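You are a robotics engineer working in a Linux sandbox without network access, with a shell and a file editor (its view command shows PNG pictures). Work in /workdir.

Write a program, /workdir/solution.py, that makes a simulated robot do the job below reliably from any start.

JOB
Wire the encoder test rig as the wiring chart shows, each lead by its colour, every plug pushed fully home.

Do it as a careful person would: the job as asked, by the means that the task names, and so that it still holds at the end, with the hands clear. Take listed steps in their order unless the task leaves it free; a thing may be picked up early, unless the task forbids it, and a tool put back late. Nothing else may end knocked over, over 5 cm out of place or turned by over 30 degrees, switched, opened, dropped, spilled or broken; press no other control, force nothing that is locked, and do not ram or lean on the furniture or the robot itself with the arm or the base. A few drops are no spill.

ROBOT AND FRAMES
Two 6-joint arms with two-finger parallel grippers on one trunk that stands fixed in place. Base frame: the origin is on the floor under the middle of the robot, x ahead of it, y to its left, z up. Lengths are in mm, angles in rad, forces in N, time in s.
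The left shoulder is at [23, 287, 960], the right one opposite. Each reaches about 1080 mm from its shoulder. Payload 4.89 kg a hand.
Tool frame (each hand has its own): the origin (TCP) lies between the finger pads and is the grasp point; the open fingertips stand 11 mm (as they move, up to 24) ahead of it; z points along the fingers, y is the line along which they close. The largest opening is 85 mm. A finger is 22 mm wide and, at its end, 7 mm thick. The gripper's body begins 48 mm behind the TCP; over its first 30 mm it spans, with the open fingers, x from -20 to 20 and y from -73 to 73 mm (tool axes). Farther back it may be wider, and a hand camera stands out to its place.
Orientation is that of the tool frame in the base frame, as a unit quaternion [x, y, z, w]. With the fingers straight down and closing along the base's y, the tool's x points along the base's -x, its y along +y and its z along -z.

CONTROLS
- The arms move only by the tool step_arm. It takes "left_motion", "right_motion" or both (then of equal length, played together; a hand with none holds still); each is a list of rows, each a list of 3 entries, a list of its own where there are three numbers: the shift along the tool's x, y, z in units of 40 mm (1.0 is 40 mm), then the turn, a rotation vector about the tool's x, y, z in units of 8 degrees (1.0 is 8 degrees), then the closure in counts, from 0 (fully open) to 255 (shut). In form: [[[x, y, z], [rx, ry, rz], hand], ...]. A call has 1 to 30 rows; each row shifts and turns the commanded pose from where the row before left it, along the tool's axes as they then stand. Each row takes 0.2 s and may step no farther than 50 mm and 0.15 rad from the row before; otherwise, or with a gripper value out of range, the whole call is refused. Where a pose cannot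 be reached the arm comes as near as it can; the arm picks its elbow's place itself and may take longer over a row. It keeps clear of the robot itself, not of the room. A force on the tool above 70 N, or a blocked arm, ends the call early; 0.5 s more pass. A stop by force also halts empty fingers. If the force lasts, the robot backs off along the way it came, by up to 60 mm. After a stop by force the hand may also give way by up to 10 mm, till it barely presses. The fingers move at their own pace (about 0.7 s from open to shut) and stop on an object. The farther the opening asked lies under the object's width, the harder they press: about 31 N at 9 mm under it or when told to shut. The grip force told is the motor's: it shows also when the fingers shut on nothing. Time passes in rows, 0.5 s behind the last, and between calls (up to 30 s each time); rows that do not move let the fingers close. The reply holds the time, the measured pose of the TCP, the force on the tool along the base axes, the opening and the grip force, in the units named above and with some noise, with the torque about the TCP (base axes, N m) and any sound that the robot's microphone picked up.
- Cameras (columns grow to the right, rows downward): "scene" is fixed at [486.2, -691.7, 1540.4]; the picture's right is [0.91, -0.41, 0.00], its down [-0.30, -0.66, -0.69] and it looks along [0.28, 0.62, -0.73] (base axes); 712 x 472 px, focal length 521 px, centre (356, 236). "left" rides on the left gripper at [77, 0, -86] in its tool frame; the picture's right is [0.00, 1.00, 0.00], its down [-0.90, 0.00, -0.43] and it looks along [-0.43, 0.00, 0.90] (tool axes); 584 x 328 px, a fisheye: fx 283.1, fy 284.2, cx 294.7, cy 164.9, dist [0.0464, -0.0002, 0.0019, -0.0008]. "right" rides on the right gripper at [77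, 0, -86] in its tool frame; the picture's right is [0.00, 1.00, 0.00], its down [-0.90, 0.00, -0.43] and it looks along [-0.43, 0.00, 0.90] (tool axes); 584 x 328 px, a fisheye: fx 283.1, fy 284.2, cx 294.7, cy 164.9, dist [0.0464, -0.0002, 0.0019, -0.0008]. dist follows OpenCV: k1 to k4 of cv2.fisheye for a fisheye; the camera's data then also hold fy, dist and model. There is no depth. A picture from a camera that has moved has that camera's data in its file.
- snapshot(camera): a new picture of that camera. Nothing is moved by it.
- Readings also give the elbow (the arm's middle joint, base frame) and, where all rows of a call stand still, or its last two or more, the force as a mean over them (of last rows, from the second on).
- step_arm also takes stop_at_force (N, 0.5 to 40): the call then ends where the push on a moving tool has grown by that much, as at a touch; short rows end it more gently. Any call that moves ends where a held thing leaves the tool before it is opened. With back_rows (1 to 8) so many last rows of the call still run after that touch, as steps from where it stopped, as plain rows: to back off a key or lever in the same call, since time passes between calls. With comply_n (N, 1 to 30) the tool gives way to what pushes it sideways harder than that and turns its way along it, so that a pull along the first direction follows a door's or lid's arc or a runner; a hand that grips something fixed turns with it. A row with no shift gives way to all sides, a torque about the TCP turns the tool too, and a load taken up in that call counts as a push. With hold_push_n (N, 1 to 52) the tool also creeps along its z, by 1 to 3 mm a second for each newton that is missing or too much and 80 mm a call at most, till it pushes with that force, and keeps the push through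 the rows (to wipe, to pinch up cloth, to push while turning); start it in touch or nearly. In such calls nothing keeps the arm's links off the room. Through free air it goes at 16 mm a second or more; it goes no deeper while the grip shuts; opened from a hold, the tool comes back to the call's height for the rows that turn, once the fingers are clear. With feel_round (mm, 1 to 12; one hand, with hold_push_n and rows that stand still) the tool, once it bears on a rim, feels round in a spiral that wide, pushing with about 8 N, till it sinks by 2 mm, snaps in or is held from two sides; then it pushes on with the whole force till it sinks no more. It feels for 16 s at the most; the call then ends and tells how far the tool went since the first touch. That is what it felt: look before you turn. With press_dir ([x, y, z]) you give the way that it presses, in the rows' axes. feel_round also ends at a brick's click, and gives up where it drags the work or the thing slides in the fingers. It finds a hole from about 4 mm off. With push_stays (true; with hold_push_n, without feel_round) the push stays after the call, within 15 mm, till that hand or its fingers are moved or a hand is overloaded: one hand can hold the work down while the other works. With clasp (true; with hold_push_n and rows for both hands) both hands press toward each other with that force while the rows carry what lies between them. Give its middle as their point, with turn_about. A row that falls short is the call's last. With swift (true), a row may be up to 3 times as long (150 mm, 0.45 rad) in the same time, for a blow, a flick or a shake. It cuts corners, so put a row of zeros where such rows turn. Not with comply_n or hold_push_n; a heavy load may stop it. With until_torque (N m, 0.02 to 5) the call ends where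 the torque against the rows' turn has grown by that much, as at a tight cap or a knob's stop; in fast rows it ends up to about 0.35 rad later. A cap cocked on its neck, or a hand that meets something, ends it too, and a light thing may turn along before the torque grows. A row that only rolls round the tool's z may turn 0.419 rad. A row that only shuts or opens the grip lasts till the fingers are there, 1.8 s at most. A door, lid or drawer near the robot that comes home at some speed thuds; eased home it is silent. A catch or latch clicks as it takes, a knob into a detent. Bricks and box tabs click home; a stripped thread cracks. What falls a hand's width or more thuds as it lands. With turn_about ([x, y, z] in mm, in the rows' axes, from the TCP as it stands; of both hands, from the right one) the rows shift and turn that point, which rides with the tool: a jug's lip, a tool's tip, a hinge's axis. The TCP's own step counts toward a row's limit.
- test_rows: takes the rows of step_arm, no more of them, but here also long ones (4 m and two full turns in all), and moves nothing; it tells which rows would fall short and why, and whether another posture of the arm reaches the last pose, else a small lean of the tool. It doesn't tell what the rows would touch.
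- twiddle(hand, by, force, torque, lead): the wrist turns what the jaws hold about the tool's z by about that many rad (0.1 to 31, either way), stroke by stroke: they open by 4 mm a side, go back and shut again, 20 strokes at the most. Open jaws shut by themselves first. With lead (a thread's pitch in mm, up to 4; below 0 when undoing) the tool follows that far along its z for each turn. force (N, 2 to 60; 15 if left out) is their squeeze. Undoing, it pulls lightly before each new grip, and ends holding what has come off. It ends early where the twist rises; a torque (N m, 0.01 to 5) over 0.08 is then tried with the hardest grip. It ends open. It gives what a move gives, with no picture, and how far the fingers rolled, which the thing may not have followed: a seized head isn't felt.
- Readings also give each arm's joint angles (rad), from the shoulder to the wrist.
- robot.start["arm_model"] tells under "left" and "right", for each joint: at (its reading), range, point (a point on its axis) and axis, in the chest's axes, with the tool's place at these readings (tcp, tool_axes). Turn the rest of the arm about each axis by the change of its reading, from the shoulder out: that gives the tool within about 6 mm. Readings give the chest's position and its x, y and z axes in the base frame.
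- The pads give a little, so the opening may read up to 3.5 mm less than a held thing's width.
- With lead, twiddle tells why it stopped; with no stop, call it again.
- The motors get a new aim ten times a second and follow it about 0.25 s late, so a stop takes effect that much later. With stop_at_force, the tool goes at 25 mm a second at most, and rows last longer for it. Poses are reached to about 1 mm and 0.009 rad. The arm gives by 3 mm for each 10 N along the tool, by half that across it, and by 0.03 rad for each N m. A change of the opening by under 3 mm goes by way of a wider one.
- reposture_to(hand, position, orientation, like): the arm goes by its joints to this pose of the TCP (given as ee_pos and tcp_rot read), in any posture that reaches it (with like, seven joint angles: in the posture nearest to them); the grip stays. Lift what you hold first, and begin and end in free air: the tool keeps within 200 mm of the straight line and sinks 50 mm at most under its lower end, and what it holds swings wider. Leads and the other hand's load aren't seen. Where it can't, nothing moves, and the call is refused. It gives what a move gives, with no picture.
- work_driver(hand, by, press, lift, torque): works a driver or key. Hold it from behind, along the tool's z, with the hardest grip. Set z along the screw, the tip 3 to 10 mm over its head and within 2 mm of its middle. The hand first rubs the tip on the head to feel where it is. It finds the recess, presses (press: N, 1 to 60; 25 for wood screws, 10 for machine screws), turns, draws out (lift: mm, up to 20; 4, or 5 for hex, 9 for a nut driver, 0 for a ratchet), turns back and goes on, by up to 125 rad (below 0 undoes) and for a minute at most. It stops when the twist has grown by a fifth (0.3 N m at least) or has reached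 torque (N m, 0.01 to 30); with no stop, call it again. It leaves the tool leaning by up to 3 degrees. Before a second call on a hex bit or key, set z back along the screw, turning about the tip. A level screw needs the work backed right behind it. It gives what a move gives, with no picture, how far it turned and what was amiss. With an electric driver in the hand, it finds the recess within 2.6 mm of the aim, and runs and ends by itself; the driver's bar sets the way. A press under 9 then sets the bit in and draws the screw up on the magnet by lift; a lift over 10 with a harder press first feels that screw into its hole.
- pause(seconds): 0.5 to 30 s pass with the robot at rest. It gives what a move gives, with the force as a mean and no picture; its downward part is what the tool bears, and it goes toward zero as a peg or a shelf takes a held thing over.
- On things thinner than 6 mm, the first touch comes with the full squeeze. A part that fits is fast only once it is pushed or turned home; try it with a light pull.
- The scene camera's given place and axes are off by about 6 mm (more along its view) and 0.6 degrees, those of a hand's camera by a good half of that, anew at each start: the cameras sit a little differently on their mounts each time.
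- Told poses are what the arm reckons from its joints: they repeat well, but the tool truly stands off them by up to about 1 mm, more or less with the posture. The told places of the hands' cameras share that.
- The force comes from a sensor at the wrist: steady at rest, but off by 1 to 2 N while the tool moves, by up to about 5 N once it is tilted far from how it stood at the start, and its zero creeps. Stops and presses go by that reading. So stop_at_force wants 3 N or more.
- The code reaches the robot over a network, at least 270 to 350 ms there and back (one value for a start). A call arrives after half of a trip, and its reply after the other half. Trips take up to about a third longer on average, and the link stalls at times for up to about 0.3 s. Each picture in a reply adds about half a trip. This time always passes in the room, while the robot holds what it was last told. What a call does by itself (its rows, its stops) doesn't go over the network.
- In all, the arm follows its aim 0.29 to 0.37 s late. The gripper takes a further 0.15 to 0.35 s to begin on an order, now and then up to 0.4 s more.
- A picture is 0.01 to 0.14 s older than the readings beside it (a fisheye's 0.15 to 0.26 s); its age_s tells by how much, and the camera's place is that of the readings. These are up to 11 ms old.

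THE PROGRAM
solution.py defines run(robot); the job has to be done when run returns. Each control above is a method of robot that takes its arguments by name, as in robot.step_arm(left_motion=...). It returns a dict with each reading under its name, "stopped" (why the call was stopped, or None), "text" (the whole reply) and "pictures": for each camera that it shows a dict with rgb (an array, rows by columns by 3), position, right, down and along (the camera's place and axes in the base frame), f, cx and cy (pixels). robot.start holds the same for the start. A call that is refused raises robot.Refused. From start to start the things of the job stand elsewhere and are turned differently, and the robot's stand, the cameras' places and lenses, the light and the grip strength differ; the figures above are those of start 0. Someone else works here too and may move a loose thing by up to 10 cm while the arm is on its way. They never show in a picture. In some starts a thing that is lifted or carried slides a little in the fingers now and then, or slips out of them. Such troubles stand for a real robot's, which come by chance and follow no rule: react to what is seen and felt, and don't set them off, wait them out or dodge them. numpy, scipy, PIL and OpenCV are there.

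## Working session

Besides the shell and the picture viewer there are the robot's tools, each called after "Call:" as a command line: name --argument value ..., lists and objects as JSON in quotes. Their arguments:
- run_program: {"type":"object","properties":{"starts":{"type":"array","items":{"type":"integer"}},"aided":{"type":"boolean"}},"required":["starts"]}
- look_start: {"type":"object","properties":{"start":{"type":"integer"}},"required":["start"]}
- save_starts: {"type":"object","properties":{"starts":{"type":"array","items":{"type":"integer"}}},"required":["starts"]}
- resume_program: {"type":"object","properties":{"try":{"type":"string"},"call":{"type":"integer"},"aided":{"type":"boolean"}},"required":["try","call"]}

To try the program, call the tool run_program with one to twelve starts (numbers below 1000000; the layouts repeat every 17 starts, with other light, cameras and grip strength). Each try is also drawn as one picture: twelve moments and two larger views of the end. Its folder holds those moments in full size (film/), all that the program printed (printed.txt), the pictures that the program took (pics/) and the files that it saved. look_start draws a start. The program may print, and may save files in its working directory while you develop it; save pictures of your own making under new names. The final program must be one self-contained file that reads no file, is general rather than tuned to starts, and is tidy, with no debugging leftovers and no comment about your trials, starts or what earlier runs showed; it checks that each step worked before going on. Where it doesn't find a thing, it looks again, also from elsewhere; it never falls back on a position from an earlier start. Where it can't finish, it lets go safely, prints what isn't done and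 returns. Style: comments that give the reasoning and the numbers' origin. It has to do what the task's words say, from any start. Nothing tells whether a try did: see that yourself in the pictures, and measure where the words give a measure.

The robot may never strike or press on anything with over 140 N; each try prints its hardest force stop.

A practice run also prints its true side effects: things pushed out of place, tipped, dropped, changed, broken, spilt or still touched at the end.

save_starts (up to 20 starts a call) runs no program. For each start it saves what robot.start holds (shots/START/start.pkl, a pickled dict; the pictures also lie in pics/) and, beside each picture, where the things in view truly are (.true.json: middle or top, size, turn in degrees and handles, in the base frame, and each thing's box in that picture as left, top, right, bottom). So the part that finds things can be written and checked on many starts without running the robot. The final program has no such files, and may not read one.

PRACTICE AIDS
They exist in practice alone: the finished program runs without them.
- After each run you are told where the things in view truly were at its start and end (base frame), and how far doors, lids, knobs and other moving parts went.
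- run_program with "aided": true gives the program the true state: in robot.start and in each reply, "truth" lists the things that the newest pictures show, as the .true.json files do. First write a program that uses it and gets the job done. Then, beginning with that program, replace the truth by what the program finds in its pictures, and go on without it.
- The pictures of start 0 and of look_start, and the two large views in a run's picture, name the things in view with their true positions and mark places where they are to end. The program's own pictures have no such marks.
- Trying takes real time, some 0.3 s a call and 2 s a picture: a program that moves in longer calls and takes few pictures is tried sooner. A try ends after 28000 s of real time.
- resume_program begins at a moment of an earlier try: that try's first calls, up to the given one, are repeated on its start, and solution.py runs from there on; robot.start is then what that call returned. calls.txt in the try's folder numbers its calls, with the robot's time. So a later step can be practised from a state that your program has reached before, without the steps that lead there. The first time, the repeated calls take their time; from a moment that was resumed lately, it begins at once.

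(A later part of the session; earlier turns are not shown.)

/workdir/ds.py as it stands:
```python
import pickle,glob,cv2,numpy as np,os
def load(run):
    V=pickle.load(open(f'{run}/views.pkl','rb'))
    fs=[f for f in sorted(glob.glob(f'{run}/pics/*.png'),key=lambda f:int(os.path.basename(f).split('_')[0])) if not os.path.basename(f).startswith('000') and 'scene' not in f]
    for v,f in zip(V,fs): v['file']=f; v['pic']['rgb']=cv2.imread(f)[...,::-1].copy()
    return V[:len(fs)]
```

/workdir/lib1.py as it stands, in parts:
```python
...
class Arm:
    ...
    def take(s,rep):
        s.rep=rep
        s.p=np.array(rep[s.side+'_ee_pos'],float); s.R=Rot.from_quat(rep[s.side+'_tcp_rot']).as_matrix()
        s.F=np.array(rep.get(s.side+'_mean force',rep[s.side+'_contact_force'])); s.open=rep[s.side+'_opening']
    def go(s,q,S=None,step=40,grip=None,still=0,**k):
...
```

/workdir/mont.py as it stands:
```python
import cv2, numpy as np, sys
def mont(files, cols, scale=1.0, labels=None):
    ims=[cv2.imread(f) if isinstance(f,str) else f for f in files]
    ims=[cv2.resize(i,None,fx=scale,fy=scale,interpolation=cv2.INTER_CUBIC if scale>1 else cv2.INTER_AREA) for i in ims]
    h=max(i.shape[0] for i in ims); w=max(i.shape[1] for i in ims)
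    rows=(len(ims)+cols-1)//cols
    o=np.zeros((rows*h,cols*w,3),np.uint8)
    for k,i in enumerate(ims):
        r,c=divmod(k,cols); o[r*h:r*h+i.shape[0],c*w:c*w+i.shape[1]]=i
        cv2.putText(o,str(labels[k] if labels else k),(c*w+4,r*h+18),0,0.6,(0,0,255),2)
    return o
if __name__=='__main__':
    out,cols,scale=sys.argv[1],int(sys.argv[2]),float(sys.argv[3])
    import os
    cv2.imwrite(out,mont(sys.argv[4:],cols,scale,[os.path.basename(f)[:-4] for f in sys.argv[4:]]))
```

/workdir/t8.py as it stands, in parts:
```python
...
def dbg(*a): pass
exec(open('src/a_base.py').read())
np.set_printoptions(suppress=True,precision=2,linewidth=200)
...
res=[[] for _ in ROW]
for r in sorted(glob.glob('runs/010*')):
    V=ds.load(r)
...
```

View /workdir/v/a.png

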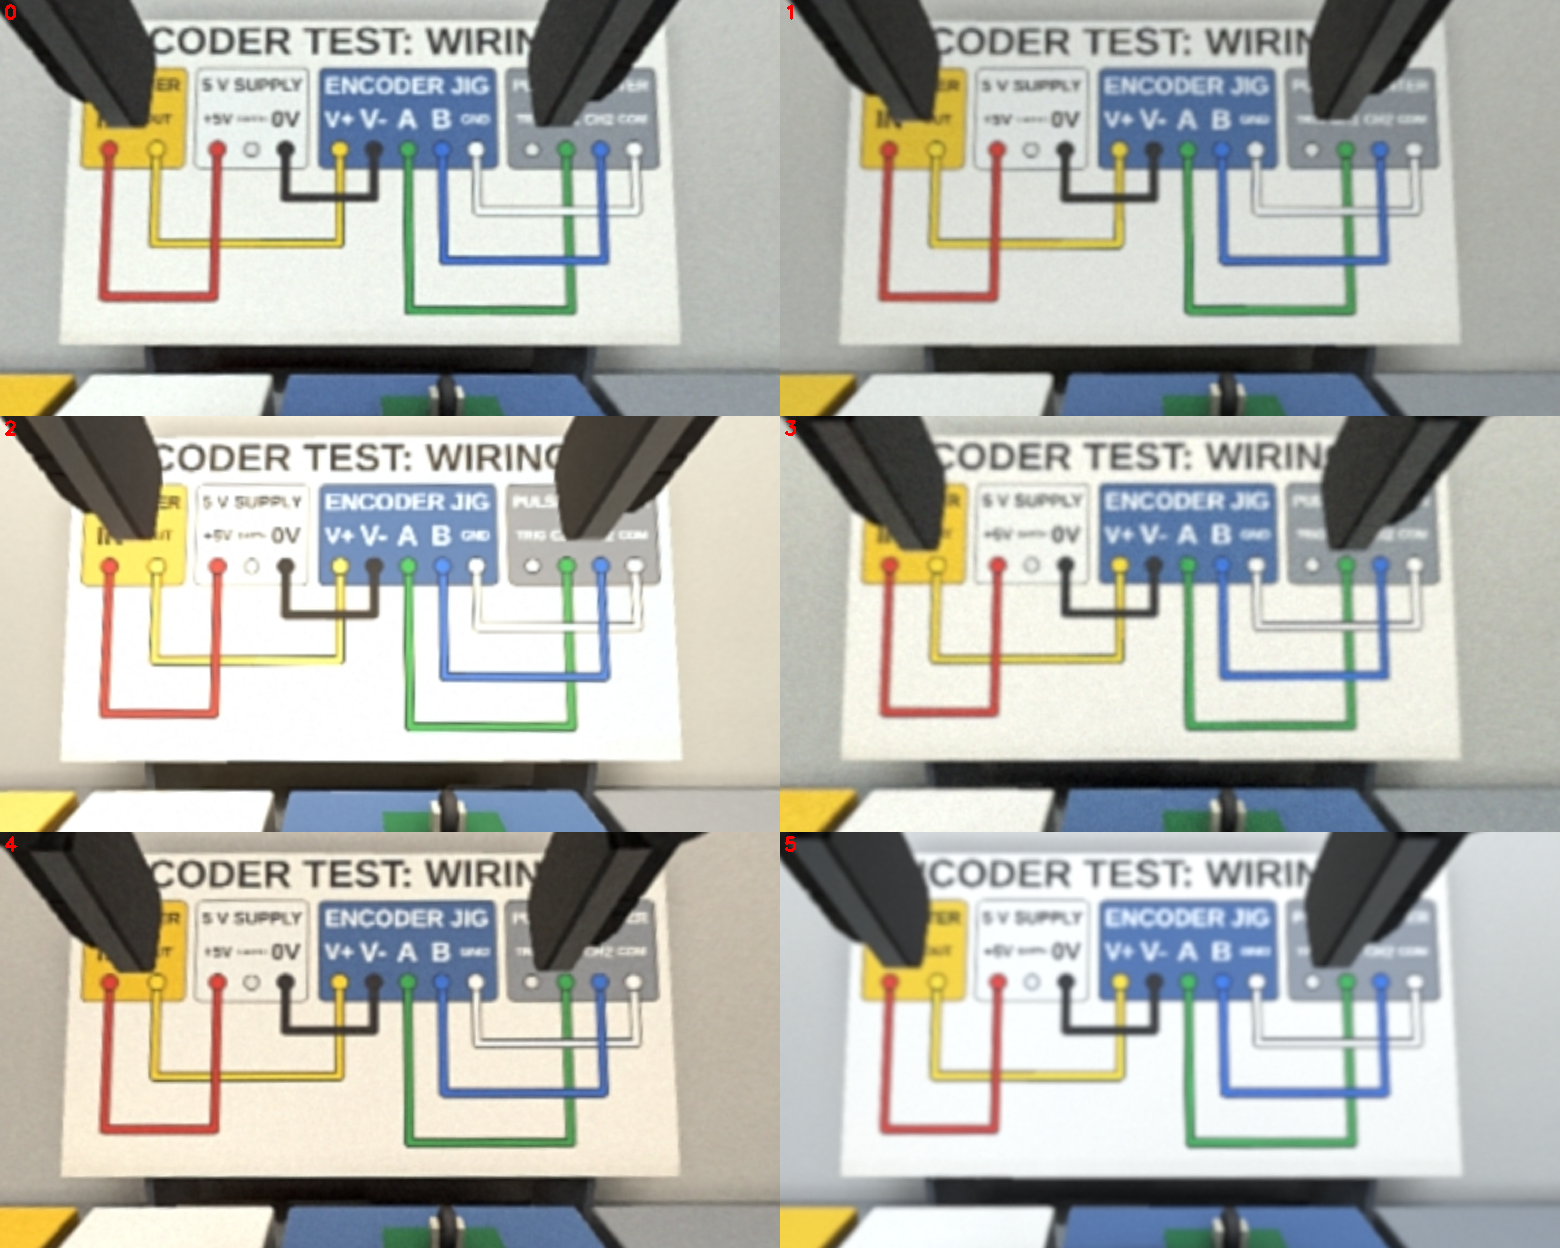

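```bash
cd /workdir; mkdir -p old; cp src/a_base.py old/a_base_v1.py; cat > src/a_base.py <<'E'
import itertools

import cv2
import numpy as np
from scipy import ndimage
from scipy.optimize import least_squares, minimize
from scipy.spatial.transform import Rotation as Rot

SOCKETS = ["IN", "OUT", "+5V", "EARTH", "0V", "V+", "V-", "A", "B", "GND", "TRIG", "CH1", "CH2", "COM"]
ROW = -np.cumsum([0, 50, 63.5, 36, 36, 57, 36, 36, 36, 36, 59, 36, 36, 36])
ROW -= ROW.mean()
SOCKET_HEIGHT = 32.0
BOX_HEIGHT = 75.0

TILT = 0.21
TIP_AHEAD = 24.3
FORWARD, UP = np.array([1.0, 0.0, 0.0]), np.array([0.0, 0.0, 1.0])


def heading(yaw):
    return np.array([np.cos(yaw), np.sin(yaw), 0.0])


def wrap(angle):
    return (angle + np.pi) % (2 * np.pi) - np.pi


def ramp(x, low, high):
    return np.clip((x - low) / (high - low), 0, 1)


def hand_axes(yaw=0.0, tilt=TILT):
    return Rot.from_euler("yz", [-tilt, yaw]).as_matrix() @ np.diag([-1.0, 1.0, -1.0])


def tip_drop(tilt):
    return TIP_AHEAD * np.cos(tilt) + 11 * np.sin(tilt)


class View:
    def __init__(self, picture, tool, fix=np.zeros(6)):
        self.picture, self.tool = picture, tool
        self.rgb = picture["rgb"]
        u, _, vt = np.linalg.svd(np.array([picture["right"], picture["down"], picture["along"]], float).T)
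        told = u @ vt
        self.place = np.array(picture["position"], float) + told @ fix[:3]
        self.axes = told @ Rot.from_rotvec(fix[3:6] / 1000).as_matrix()
        self.focal = np.array([picture["f"], picture["fy"]])
        self.centre = np.array([picture["cx"], picture["cy"]])

    def corrected(self, fix):
        return View(self.picture, self.tool, fix)

    def project(self, points):
        q = (np.asarray(points, float) - self.place) @ self.axes
        r = np.maximum(np.hypot(q[..., 0], q[..., 1]), 1e-9)
        t = np.arctan2(r, q[..., 2])
        k, t2 = self.picture["dist"], t * t
        t = t * (1 + t2 * (k[0] + t2 * (k[1] + t2 * (k[2] + t2 * k[3]))))
        return q[..., :2] * (t / r)[..., None] * self.focal + self.centre

    def sample(self, points):
        uv = self.project(points).astype(np.float32)
        return cv2.remap(self.rgb, uv[..., 0], uv[..., 1], cv2.INTER_LINEAR)

    def shows(self, points, margin=1):
        uv = self.project(points)
        shown = np.all((uv >= margin) & (uv <= np.array(self.rgb.shape[1::-1]) - 1 - margin), axis=-1)
        place, axes, opening = self.tool
        eye, ray = (self.place - place) @ axes, (points - self.place) @ axes
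        tip = TIP_AHEAD - 13 * (opening / 85) ** 3 + 3
        for x in (14, 0, -14):
            t = (x - eye[0]) / np.minimum(ray[..., 0], -1e-6)
            aside, behind = np.abs(eye[1] + t * ray[..., 1]) - opening / 2, tip - eye[2] - t * ray[..., 2]
            shown &= ~((t < 1) & (behind > 0) & (aside < 16 + behind) & ((aside > -3 - behind / 5) | (behind > 50)))
        return shown


class Hand:
    def __init__(self, robot, side):
        self.robot, self.side = robot, side
        self.sign = 1 if side == "left" else -1
        self.closure = 0
        self.fix = np.zeros(6)
        self.table = self.sockets = None
        self.read(robot.start)

    def read(self, reply):
        self.place = np.array(reply[self.side + "_ee_pos"], float)
        self.axes = Rot.from_quat(reply[self.side + "_tcp_rot"]).as_matrix()
        self.opening = reply[self.side + "_opening"]

    def rows(self, legs, step, swing):
        place, axes, rows = self.place, self.axes, []
        for goal, goal_axes in legs:
            turn = np.zeros(3) if goal_axes is None else Rot.from_matrix(axes.T @ goal_axes).as_rotvec()
            n = max(1, int(np.ceil(max(np.linalg.norm(goal - place) / step, np.linalg.norm(turn) / swing))))
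            for _ in range(n):
                rows.append([(axes.T @ (goal - place) / n / 40).tolist(), (np.degrees(turn / n) / 8).tolist(),
                             self.closure])
                axes = axes @ Rot.from_rotvec(turn / n).as_matrix()
            place = goal
        return rows

    def travel(self, legs, step=45, opening=None, rest=1, **options):
        if opening is not None:
            self.closure = 255 if opening <= 0 else int(np.clip(round((86.6 - opening) / 0.342), 0, 255))
        rows = self.rows(legs, step, 0.13) + [[[0, 0, 0], [0, 0, 0], self.closure]] * rest
        self.heard = ""
        for i in range(0, len(rows), 30):
            reply = self.robot.step_arm(**{self.side + "_motion": rows[i:i + 30]}, **options)
            self.read(reply)
            self.heard += str(reply.get("heard", ""))
            if reply["stopped"]:
                break
        dbg_go(self, legs, reply)  #DBG
        return not reply["stopped"]

    def go(self, place, axes=None, **options):
        return self.travel([(place, axes)], **options)

    def grip(self, opening):
        self.travel([], opening=opening)

    def reaches(self, legs):
        reply = self.robot.test_rows(**{self.side + "_motion": self.rows(legs, 1000, 1.0)})
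        if "fall short" in reply["text"]: dbg('  REACH', self.side, [l[0].round() for l in legs], reply["text"][:200])  #DBG
        return "fall short" not in reply["text"]

    def look(self):
        picture = self.robot.snapshot(camera=self.side)["pictures"][self.side]
        view = View(picture, (self.place, self.axes, self.opening), self.fix)
        dbg_view(self, view)  #DBG
        return view


def ring_template(grain, half):
    g = np.arange(-half, half + grain / 2, grain)
    r = np.hypot(*np.meshgrid(g, g))
    ring = np.clip((8 - r) / grain + 0.5, 0, 1) * np.clip((r - 2.5) / grain + 0.5, 0, 1)
    return cv2.GaussianBlur(ring.astype(np.float32), (0, 0), 1.0 / grain)


def ring_match(view, points, template):
    grey = view.sample(points).astype(np.float32).mean(-1)
    grey += np.indices(grey.shape).sum(0) % 2
    return cv2.matchTemplate(grey, template, cv2.TM_CCOEFF_NORMED)


def find_row(views):
    template = ring_template(2, 12)
    ys, zs = np.arange(-640, 640, 2.0), np.arange(740, 806, 2.0)
    y, z = np.meshgrid(ys, zs)
    steps = np.round((ROW - ROW.min()) / 2).astype(int)
    found = []
    for x in np.arange(620, 1050, 6.0):
        points = np.stack([np.full_like(y, x), y, z], -1)
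        match = cv2.dilate(np.max([ring_match(v, points, template) for v in views], 0), np.ones((3, 3)))
        n = match.shape[1] - steps.max()
        score = np.mean([match[:, i:i + n] for i in steps], 0)
        r, c = np.unravel_index(score.argmax(), score.shape)
        found.append((score[r, c], x, ys[c + 6] - ROW.min(), zs[r + 6]))
    score, *middle = max(found)
    return np.array(middle) if score > 0.7 else None


def find_ring(view, guess, search):
    if not view.shows(guess, 10):
        return None
    grain, half = 0.5, 10.5
    g = np.arange(-half - search, half + search + grain / 2, grain)
    y, z = np.meshgrid(g, g)
    match = ring_match(view, guess + np.stack([0 * y, y, z], -1), ring_template(grain, half))
    r, c = np.unravel_index(match.argmax(), match.shape)
    if match[r, c] < 0.88 or not (0 < r < len(match) - 1 and 0 < c < len(match) - 1):
        return None

    def peak(a, b, d):
        return 0.5 * (a - d) / (a - 2 * b + d)

    cell = np.array([0, c + peak(*match[r, c - 1:c + 2]), r + peak(*match[r - 1:r + 2, c])])
    return guess + cell * grain - [0, search, search]


def find_gap(view):
    place, axes, _ = view.tool
    y, z = np.meshgrid(np.arange(-250, 251) / 10, np.arange(2.0, 14))
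    profile = view.sample(place + np.stack([0 * y + 5, y, z], -1) @ axes.T).mean((0, 2))
    slope = np.gradient(np.log(profile + 10))
    middle = (np.convolve(slope, slope)[380:621].argmin() - 120) / 20
    return place + axes @ [5, 0, 8], view.project(place + axes @ [5, middle, 8])[0]


def row_points(row):
    return row[:3] + np.outer(ROW, [row[3] / 1000, 1, row[4] / 1000])


def calibrate(views, gap_view, middle, touch):
    state = np.r_[np.zeros(6), middle, 0, 0]
    for search in (13, 4, 4):
        sockets, seen = row_points(state[6:]), []
        for view in (v.corrected(state) for v in views):
            rings = {j: find_ring(view, s, search) for j, s in enumerate(sockets) if abs(s[1] - view.place[1]) < 260}
            rings = {j: view.project(r) for j, r in rings.items() if r is not None}
            if rings:
                seen.append((view, list(rings), np.array(list(rings.values()))))
        if len(seen) < 4:
            return None
        gap, column = find_gap(gap_view.corrected(state))

        def misfit(s):
            row = row_points(s[6:])
            errors = [(v.corrected(s).project(row[js]) - uv).ravel() for v, js, uv in seen]
            height = s[8] + s[10] / 1000 * (touch[1] - s[7]) - touch[2] - SOCKET_HEIGHT
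            centring = gap_view.corrected(s).project(gap)[0] - column
            return np.concatenate(errors + [s[:3] / 30, s[3:6] / 50, [height * 10, centring]])

        fit = least_squares(misfit, state, loss="soft_l1", f_scale=0.5)
        state = fit.x
    dbg('calib', state.round(2), len(fit.fun) // 2, np.median(np.abs(fit.fun)).round(2), fit.fun[-2:])  #DBG
    return state if np.median(np.abs(fit.fun)) < 0.6 else None


E
cat > src/b_see.py <<'E'
COLOURS = ["red", "yellow", "green", "blue", "black", "white"]
HUES = [0.0, 0.87, 2.35, -2.45]


def hue_maps(ratio):
    r, g, b = np.moveaxis(ratio, -1, 0)
    p, q = r - (g + b) / 2, (g - b) * 0.866
    chroma, hue = np.hypot(p, q), np.arctan2(q, p)
    return [ramp(chroma, 0.1, 0.45) * ramp(np.cos(hue - h), 0.87, 0.93) for h in HUES], ramp(chroma, 0.25, 0.12)


def colour_maps(rgb, valid, window):
    chequer = np.uint8(255 * (np.indices(valid.shape).sum(0) % 2))[..., None]
    ground = cv2.medianBlur(np.where(valid[..., None], rgb, chequer), window) + np.float32(8)
    ratio = (rgb + np.float32(8)) / ground
    maps, grey = hue_maps(ratio)
    light = ratio.mean(-1)
    headroom = np.clip(263 / ground.mean(-1) - 1, 0.08, 0.25)
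    return np.float32(maps + [grey * ramp(light, 0.72, 0.42), grey * ramp((light - 1) / headroom, 0.2, 0.8)])


def read_chart(view, middle):
    up, left = np.meshgrid(np.arange(300, 0, -1.0), np.arange(350, -350, -1.0), indexing="ij")
    rgb = view.sample(middle + np.stack([170 + up * np.sin(0.35), left, 40 + up * np.cos(0.35)], -1)) + np.float32(8)
    ratio = rgb / np.percentile(rgb[:, 150:550], 85, axis=(0, 1))
    blue = np.uint8(hue_maps(ratio)[0][3] > 0.3)
    blue = cv2.morphologyEx(cv2.morphologyEx(blue, cv2.MORPH_CLOSE, np.ones((15, 15))), cv2.MORPH_OPEN, np.ones((25, 25)))
    blocks = cv2.connectedComponentsWithStats(blue)[2][1:]
    blocks = [b for b in blocks if 90 < b[2] < 200 and b[1] + b[3] < len(blue) - 20]
    if not blocks:
        return None
    x, y, width, height, _ = max(blocks, key=lambda b: b[4])
    strip = rgb[y + height + 4:y + height + 13].mean(0)
    strip /= np.percentile(strip[x:x + width], 75, axis=0)
    ink = ndimage.uniform_filter1d(1 - strip.min(-1), 9)
    fits = [np.clip(np.round(x + width / 2 + shift - (ROW - ROW[7]) * width / 187.5 * scale).astype(int), 0, len(ink) - 1)
            for shift in range(-4, 5) for scale in np.arange(0.95, 1.05, 0.005)]
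    columns = max(fits, key=lambda c: np.sqrt(ink[c].clip(0)).sum())
    stubs = ndimage.uniform_filter1d(strip, 3, axis=0)[columns]
    maps, grey = hue_maps(stubs)
    wiring, free = {}, set(range(len(ROW)))
    for colour, score in zip(COLOURS, maps + [grey * (1 - stubs.mean(-1)), ink[columns] * 8]):
        first, second, third, *_ = sorted(free, key=lambda j: -score[j])
        dbg('  chart', colour, first, second, score[[first, second, third]])  #DBG
        if score[second] < max(0.2, 1.6 * score[third]):
            return None
        wiring[colour] = sorted([first, second])
        free -= {first, second}
    return wiring


def plug_shape(a, b, lean=(0, 0), soft=1.0):
    def box(a, b, first, last, half):
        return ramp(np.minimum(np.minimum(a - first, last - a), half - np.abs(b)), -soft, soft)

    shape = np.maximum(box(a, b, -23, -12, 3.5), box(a, b, -40, -21, 2))
    for h in (-5.5, -4, -2, 0, 2, 4, 5.5):
        shape = np.maximum(shape, box(a + lean[0] * h, b + lean[1] * h, -14, 14, np.sqrt(36 - h * h)))
    return shape


def patch(first, last, near, far):
    a, b = np.meshgrid(np.arange(first, last + 0.1), np.arange(near, far + 0.1))
    return np.r_[a.ravel(), a.ravel()], np.r_[b.ravel(), -b.ravel()]


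def placed(pose, points):
    (a, b), c, s = points, np.cos(pose[2]), np.sin(pose[2])
    return np.stack([pose[0] + a * c - b * s, pose[1] + a * s + b * c], -1)


AROUND_PLUG = patch(-32, 22, 0.5, 10)


class Sheet:
    def __init__(self, low, high, z, grain):
        self.low, self.grain = np.array(low, float), grain
        x, y = np.meshgrid(*(np.arange(a, b, grain) for a, b in zip(low, high)), indexing="ij")
        self.points = np.stack([x, y, np.full_like(x, z)], -1)
        self.maps = np.zeros((len(COLOURS),) + x.shape, np.float32)
        self.seen = np.zeros(x.shape, np.float32)
        self.eyes = self.points + 300 * UP

    def paint(self, view, allowed):
        valid = view.shows(self.points) & allowed
        maps = colour_maps(view.sample(self.points), valid, int(20 / self.grain) * 2 + 1)
        self.maps[:, valid], self.seen[valid], self.eyes[valid] = maps[:, valid], 1, view.place
        self.rgb = np.where(valid[..., None], view.sample(self.points), getattr(self, 'rgb', 0))  #DBG

    def layer(self, colour):
        return self.maps[COLOURS.index(colour)]

    def others(self, colour):
        return np.delete(self.maps, COLOURS.index(colour), 0).max(0)

    def at(self, image, xy):
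        cells = (np.atleast_2d(xy)[..., :2] - self.low) / self.grain
        return ndimage.map_coordinates(image, np.moveaxis(cells, -1, 0), order=1, output=float)

    def fit_plug(self, colour, guess):
        layer, guess = self.layer(colour), np.array(guess, float)
        cell = tuple(np.clip(((guess[:2] - self.low) / self.grain).astype(int), 0, np.array(layer.shape) - 1))
        sight = Rot.from_euler("z", -guess[2]).apply(self.eyes[cell] - self.points[cell])
        shape = plug_shape(*AROUND_PLUG, sight[:2] / sight[2], max(0.8, np.linalg.norm(sight) / 250))

        def misfit(pose):
            points = placed(pose, AROUND_PLUG)
            seen = self.at(self.seen, points) > 0.99
            if seen.mean() < 0.5:
                return 0
            model, values = (v[seen] - v[seen].mean() for v in (shape, self.at(layer, points)))
            return -model @ values / (np.linalg.norm(model) + 1e-6) / (np.linalg.norm(values) + 1) * seen.mean() ** 0.1

        fit = minimize(misfit, guess, method="Nelder-Mead", options=dict(
            initial_simplex=np.vstack([guess, guess + np.diag([2, 2, 0.15])]), xatol=0.05, fatol=1e-4))
        return -fit.fun, np.r_[fit.x[:2], wrap(fit.x[2])]

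    def fit_cable(self, colour, guess):
        layer, core, flanks = self.layer(colour), patch(-11, 11, 0.5, 1.5), patch(-11, 11, 3.5, 4.5)
        poses = [np.r_[placed(guess, (0, aside)), guess[2] + turn]
                 for aside in np.arange(-9, 9.1, 0.5) for turn in np.arange(-0.3, 0.31, 0.06)]
        return max(((self.at(layer, placed(p, core)).mean() - self.at(layer, placed(p, flanks)).mean(), p)
                    for p in poses), key=lambda f: f[0])

    def plugs(self, colour):
        layer = self.layer(colour)
        thick = cv2.GaussianBlur(cv2.erode(layer, np.ones((int(5 / self.grain),) * 2)), (0, 0), 5 / self.grain)
        peaks = np.argwhere((thick == ndimage.maximum_filter(thick, int(13 / self.grain))) & (thick > 0.08))
        shape = plug_shape(*AROUND_PLUG)
        found, best = [], []
        for cell in sorted(map(tuple, peaks), key=lambda c: -thick[c])[:8]:
            x, y, _ = self.points[cell]
            yaw = max(np.arange(0, 6.28, 0.2),
                      key=lambda t: (shape - shape.mean()) @ self.at(layer, placed((x, y, t), AROUND_PLUG)))
            found += [self.fit_plug(colour, (x, y, t)) for t in (yaw, yaw + np.pi)]
        for score, pose in sorted(found, key=lambda f: -f[0]):
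            offsets = [Rot.from_euler("z", -p[2]).apply(pose - p)[:2] for _, p in best]
            if score > 0.62 and not any(abs(a) < 35 and abs(b) < 10 for a, b in offsets):
                best.append((score, pose))
        return best

    def trace(self, colour, plug):
        worth = np.max([cv2.GaussianBlur(self.layer(colour), (0, 0), 1.5), 0.3 * self.others(colour),
                        0.3 * (1 - self.seen)], 0)
        bends = np.array([-0.45, -0.3, -0.15, -0.06, 0, 0.06, 0.15, 0.3, 0.45])
        paths, scores = np.array([[np.r_[placed(plug, (-20, 0)), plug[2]]]]), np.zeros(1)
        for _ in range(34):
            yaw = (paths[:, -1, 2, None] + bends).ravel()
            ends = np.repeat(paths[:, -1, :2], len(bends), 0) - 5 * np.stack([np.cos(yaw), np.sin(yaw)], -1)
            scores = (scores[:, None] - 1.5 * bends ** 2).ravel() + self.at(worth, ends)
            order = np.argsort(-scores)
            _, first = np.unique(np.round(np.c_[ends / 1.5, yaw / 0.15])[order], axis=0, return_index=True)
            keep = order[np.sort(first)[:150]]
            paths = np.concatenate([paths[keep // len(bends)], np.c_[ends, yaw][keep, None]], 1)
            scores = scores[keep]
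        return np.c_[paths[0, :, :2], ndimage.uniform_filter1d(paths[0, :, 2], 4, mode="nearest")]


def find_edges(view, middle):
    x, y = np.meshgrid(np.arange(-60, -420, -1.0), np.arange(-620, 621.0), indexing="ij")
    points = middle + np.stack([x, y, 0 * x - SOCKET_HEIGHT], -1)
    smooth = np.log(cv2.medianBlur(view.sample(points), 21) + 8.0)

    def first_step(profile):
        steps = np.abs(profile[10:] - profile[:-10]).max(-1) > 0.2
        return steps.argmax() + 8 if steps.any() else len(profile)

    front = 150 + first_step(np.median(smooth[150:, 420:820], 1))
    across = np.median(smooth[20:front - 10], 0)
    return (middle[0] - 60 - front, middle[1] - 300 - first_step(across[320::-1]),
            middle[1] + 300 + first_step(across[920:]))


E
cat > src/dbg.py <<'E'
import pickle, time as _time
_log = open('log.txt', 'w')
_views = []
_t0 = _time.time()
_tag = ['']
np.set_printoptions(suppress=True, precision=2, linewidth=200)
def dbg(*a):
    print(*a, file=_log); _log.flush()
def dbg_go(hand, legs, reply):
    goal = legs[-1][0] if legs else hand.place
    rot = (Rot.from_matrix(hand.axes @ legs[-1][1].T).as_rotvec() * 1000).round(0) if legs and legs[-1][1] is not None else ''
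    dbg('    go', hand.side[0], np.round(goal, 1), 'err', np.round(hand.place - goal, 1), rot, 'F', reply[hand.side + '_contact_force'], 'o', hand.opening, 't', reply['time'], (reply['stopped'] or '')[:110].replace('the force on the tool changed by as much as was asked; the commanded pose now lies on', 'FORCE'), hand.heard)
def dbg_view(hand, view):
    _views.append(dict(side=hand.side, fix=hand.fix.copy(), place=hand.place, axes=hand.axes, opening=hand.opening, truth=None, tag=_tag[0],
                       table=hand.table, sockets=hand.sockets, pic={k: v for k, v in view.picture.items() if k != 'rgb'}))
    pickle.dump(_views, open('views.pkl', 'wb'))
    dbg('    view', len(_views) - 1, _tag[0], 'real', round(_time.time() - _t0))
def dbg_tag(t): _tag[0] = t
_maps = [0]
def dbg_map(job, plugs):
    sh = job.sheet; b = np.uint8(sh.rgb[..., ::-1]).copy()
    px = lambda q: np.int32(((np.array(q)[..., :2] - sh.low) / sh.grain)[..., ::-1] * 16)
    for p in plugs:
        cv2.polylines(b, [px(placed(p.pose, (np.array([-14, 14, 28, 14, -14.]), np.array([6, 6, 0, -6, -6.]))))], True, (0, 255, 255) if p.free else (255, 0, 255), 1, cv2.LINE_AA, 4)
        for q in p.cable[::2]: cv2.circle(b, tuple(px(q).tolist()), 16, (0, 0, 0), -1, cv2.LINE_AA, 4)
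    cv2.imwrite('map%02d.jpg' % _maps[0], b)
    dbg('  map', _maps[0], [(p.colour, p.pose[:2].round().tolist(), round(np.degrees(p.pose[2])), 'free' if p.free else 'BLK', p.under) for p in plugs])
    _maps[0] += 1


E
cat > t9.py <<'E'
import ds,glob,numpy as np,pickle,time,sys
from mont import mont
def dbg(*a): pass
exec(open('src/a_base.py').read()); exec(open('src/b_see.py').read())
np.set_printoptions(suppress=True,precision=2,linewidth=200)
PAL=np.float32([[0,0,255],[0,220,255],[0,255,0],[255,120,0],[255,0,255],[255,255,255]])
def draw(sh,found,traces=[]):
    a=np.uint8(np.clip(np.tensordot(sh.maps,PAL,(0,0))+30*sh.seen[...,None],0,255)); b=np.uint8(sh.rgb[...,::-1]).copy()
    for c,s,p in found:
        q=((placed(p,(np.array([-14,14,28,14,-14.]),np.array([6,6,0,-6,-6.])))-sh.low)/sh.grain)[:,::-1]
        cv2.polylines(b,[np.int32(q*16)],True,(0,255,255),1,cv2.LINE_AA,4); cv2.putText(b,'%s%.2f'%(c[0],s),tuple(np.int32(q[2])),0,.4,(0,0,200))
    for t in traces:
        for q in t: cv2.circle(b,tuple(np.int32(((q[:2]-sh.low)/sh.grain)[::-1]*16).tolist()),16,(255,0,255),-1,cv2.LINE_AA,4)
    return np.hstack([b,a])
def tp(v):
    out=[]
    for t in v['truth'] or []:
        if 'plug' in t['name']:
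            yaw=wrap(np.radians(t['yaw']+90)); out.append((t['name'].split()[0],np.r_[t['centre'][:2]-3*heading(yaw)[:2],yaw],t['centre'][2]))
    return out
def mkview(v): return View(v['pic'],(v['place'],v['axes'],v['opening']),v['fix'])
E
cat > t10.py <<'E'
from t9 import *
import t9
ims=[]; errs=[]
for r in sorted(glob.glob('runs/010*')):
    V=ds.load(r); v=[v for v in V if v['tag']=='chart'][0]; M=v['sockets'].mean(0); X,Y,Z=M
    L=[]; t9.dbg=lambda *a: L.append(a[-1][1:].round(2).tolist())
    print(r[-4:],read_chart(mkview(v),M),L)
    t=[v for v in V if v['tag']=='top']
    print('   ',[(np.array(find_edges(mkview(v),M))-[X,Y,Y]).round() for v in t[:4]])
    for v in V:
        if v['tag'].startswith('near'):
            c=v['tag'].split()[1]; p=min([p for p in tp(v) if p[0]==c],key=lambda p:np.linalg.norm(p[1][:2]-v['place'][:2]))[1]
            sh=Sheet(p[:2]-70,p[:2]+70,v['table']+6,.5); sh.paint(mkview(v),sh.points[...,0]<X-4)
            s,q=sh.fit_plug(c,p+[2,-2,.1]); e=Rot.from_euler('z',-p[2]).apply(q-p)
            errs.append((COLOURS.index(c),s,e[0],e[1],np.degrees(e[2])))
            if s<.85 or abs(e[0])>2: ims.append(draw(sh,[(c,s,q)])); print('   ',c,errs[-1])
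E=np.array(errs)
for k in range(6):
    if (E[:,0]==k).any(): print(COLOURS[k],(E[:,0]==k).sum(),E[E[:,0]==k,1:].mean(0),E[E[:,0]==k,1:].std(0),E[E[:,0]==k,1].min())
cv2.imwrite('v/a.png',mont(ims[:12],3,1))
E
python3 t10.py
```

```text
1702 {'red': [0, 2], 'yellow': [1, 5], 'green': [7, 11], 'blue': [8, 12], 'black': [4, 6], 'white': [9, 13]} [[0.8199999928474426, 0.0], [1.0, 0.0], [0.38999998569488525, 0.0], [0.800000011920929, 0.0], [0.7300000190734863, 0.07999999821186066], [0.9599999785423279, 0.029999999329447746]]
    [array([-283., -440.,  456.]), array([-283., -621.,  456.]), array([-282., -444.,  426.]), array([-282., -445.,  621.])]
    white (5, np.float64(0.9231037189705088), np.float64(2.5191032562762685), np.float64(1.294889759393641), np.float64(0.3261835077773116))
    white (5, np.float64(0.9239064350170472), np.float64(2.685474232631149), np.float64(0.45268163957664537), np.float64(0.010132604412446644))
1704 {'red': [0, 2], 'yellow': [1, 5], 'green': [7, 11], 'blue': [8, 12], 'black': [4, 6], 'white': [9, 13]} [[0.7900000214576721, 0.0], [1.0, 0.0], [0.4000000059604645, 0.0], [0.5799999833106995, 0.0], [0.6899999976158142, 0.05999999865889549], [0.9599999785423279, 0.12999999523162842]]
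    [array([-283., -437.,  455.]), array([-283., -621.,  455.]), array([-283., -442.,  420.]), array([-283., -444.,  621.])]
1708 {'red': [0, 2], 'yellow': [1, 5], 'green': [7, 11], 'blue': [8, 12], 'black': [4, 6], 'white': [9, 13]} [[1.0, 0.0], [0.9900000095367432, 0.0], [0.5799999833106995, 0.0], [0.6299999952316284, 0.0], [0.6399999856948853, 0.05000000074505806], [0.7599999904632568, 0.10000000149011612]]
    [array([-283., -431.,  454.]), array([-283., -621.,  455.]), array([-281., -443.,  412.]), array([-281., -445.,  621.])]
    white (5, np.float64(0.9116137014273308), np.float64(2.5021614404882637), np.float64(-0.09556305930142768), np.float64(-0.9281106842832619))
1709 {'red': [0, 2], 'yellow': [1, 5], 'green': [7, 11], 'blue': [8, 12], 'black': [4, 6], 'white': [9, 13]} [[0.699999988079071, 0.0], [0.9900000095367432, 0.0], [0.3799999952316284, 0.0], [0.6200000047683716, 0.0], [0.6800000071525574, 0.07000000029802322], [0.8700000047683716, 0.03999999910593033]]
    [array([-282., -439.,  455.]), array([-283., -621.,  457.]), array([-280., -450.,  427.]), array([-281., -448.,  621.])]
    white (5, np.float64(0.9056199581992095), np.float64(2.7604581125516625), np.float64(-0.12570653452626412), np.float64(-0.2913789697610566))
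    white (5, np.float64(0.9138472728764552), np.float64(2.238761052563706), np.float64(-0.5620067650724542), np.float64(-0.42346483905346083))
1710 {'red': [0, 2], 'yellow': [1, 5], 'green': [7, 11], 'blue': [8, 12], 'black': [4, 6], 'white': [9, 13]} [[0.8399999737739563, 0.0], [1.0, 0.0], [0.4000000059604645, 0.0], [0.7099999785423279, 0.0], [0.7300000190734863, 0.019999999552965164], [1.0099999904632568, 0.10999999940395355]]
    [array([-283., -443.,  454.]), array([-283., -621.,  454.]), array([-282., -447.,  391.]), array([-282., -447.,  621.])]
    white (5, np.float64(0.9222035023919726), np.float64(2.270046983666475), np.float64(1.112184541674992), np.float64(0.027539341141829463))
1712 {'red': [0, 2], 'yellow': [1, 5], 'green': [7, 11], 'blue': [8, 12], 'black': [4, 6], 'white': [9, 13]} [[0.6499999761581421, 0.0], [0.8899999856948853, 0.0], [0.3700000047683716, 0.0], [0.6299999952316284, 0.0], [0.6499999761581421, 0.09000000357627869], [0.8199999928474426, 0.019999999552965164]]
    [array([-283., -407.,  379.]), array([-283., -621.,  621.]), array([-283., -444.,  417.]), array([-283., -444.,  621.])]
1713 {'red': [0, 2], 'yellow': [1, 5], 'green': [7, 11], 'blue': [8, 12], 'black': [4, 6], 'white': [9, 13]} [[0.9599999785423279, 0.0], [1.0, 0.0], [0.4000000059604645, 0.0], [0.7400000095367432, 0.0], [0.7300000190734863, 0.05999999865889549], [1.2999999523162842, 0.15000000596046448]]
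    [array([-283., -435.,  388.]), array([-282., -621.,  456.]), array([-282., -444.,  380.]), array([-281., -445.,  621.])]
    white (5, np.float64(0.9209506439027209), np.float64(2.8664217951174344), np.float64(0.6758039510676976), np.float64(0.6682927293088712))
    white (5, np.float64(0.9194967130200998), np.float64(2.5525791025818125), np.float64(1.2363399238061545), np.float64(-0.041460449712920656))
1716 {'red': [0, 2], 'yellow': [1, 5], 'green': [7, 11], 'blue': [8, 12], 'black': [4, 6], 'white': [9, 13]} [[1.0, 0.0], [1.0, 0.0], [0.5299999713897705, 0.0], [0.6800000071525574, 0.0], [0.6499999761581421, 0.03999999910593033], [0.7599999904632568, -0.0]]
    [array([-283., -445.,  455.]), array([-283., -621.,  455.]), array([-282., -444.,  409.]), array([-282., -445.,  621.])]
    white (5, np.float64(0.9159708240964743), np.float64(2.1389572014949483), np.float64(-0.23319177775408564), np.float64(-0.10798156915713014))
red 16 [0.93 0.8  0.06 0.23] [0.   0.52 0.63 0.33] 0.9269548174186972
yellow 16 [ 0.93  0.82 -0.18  0.  ] [0.   0.64 0.65 0.33] 0.9211415032819636
green 16 [ 0.92  0.69 -0.18  0.01] [0.   0.55 0.74 0.38] 0.9050485713392881
black 16 [ 0.91  0.91  0.06 -0.02] [0.01 0.59 0.58 0.37] 0.884302454849594
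white 16 [ 0.92  2.02  0.41 -0.12] [0.01 0.63 0.59 0.46] 0.9007999483954005
```

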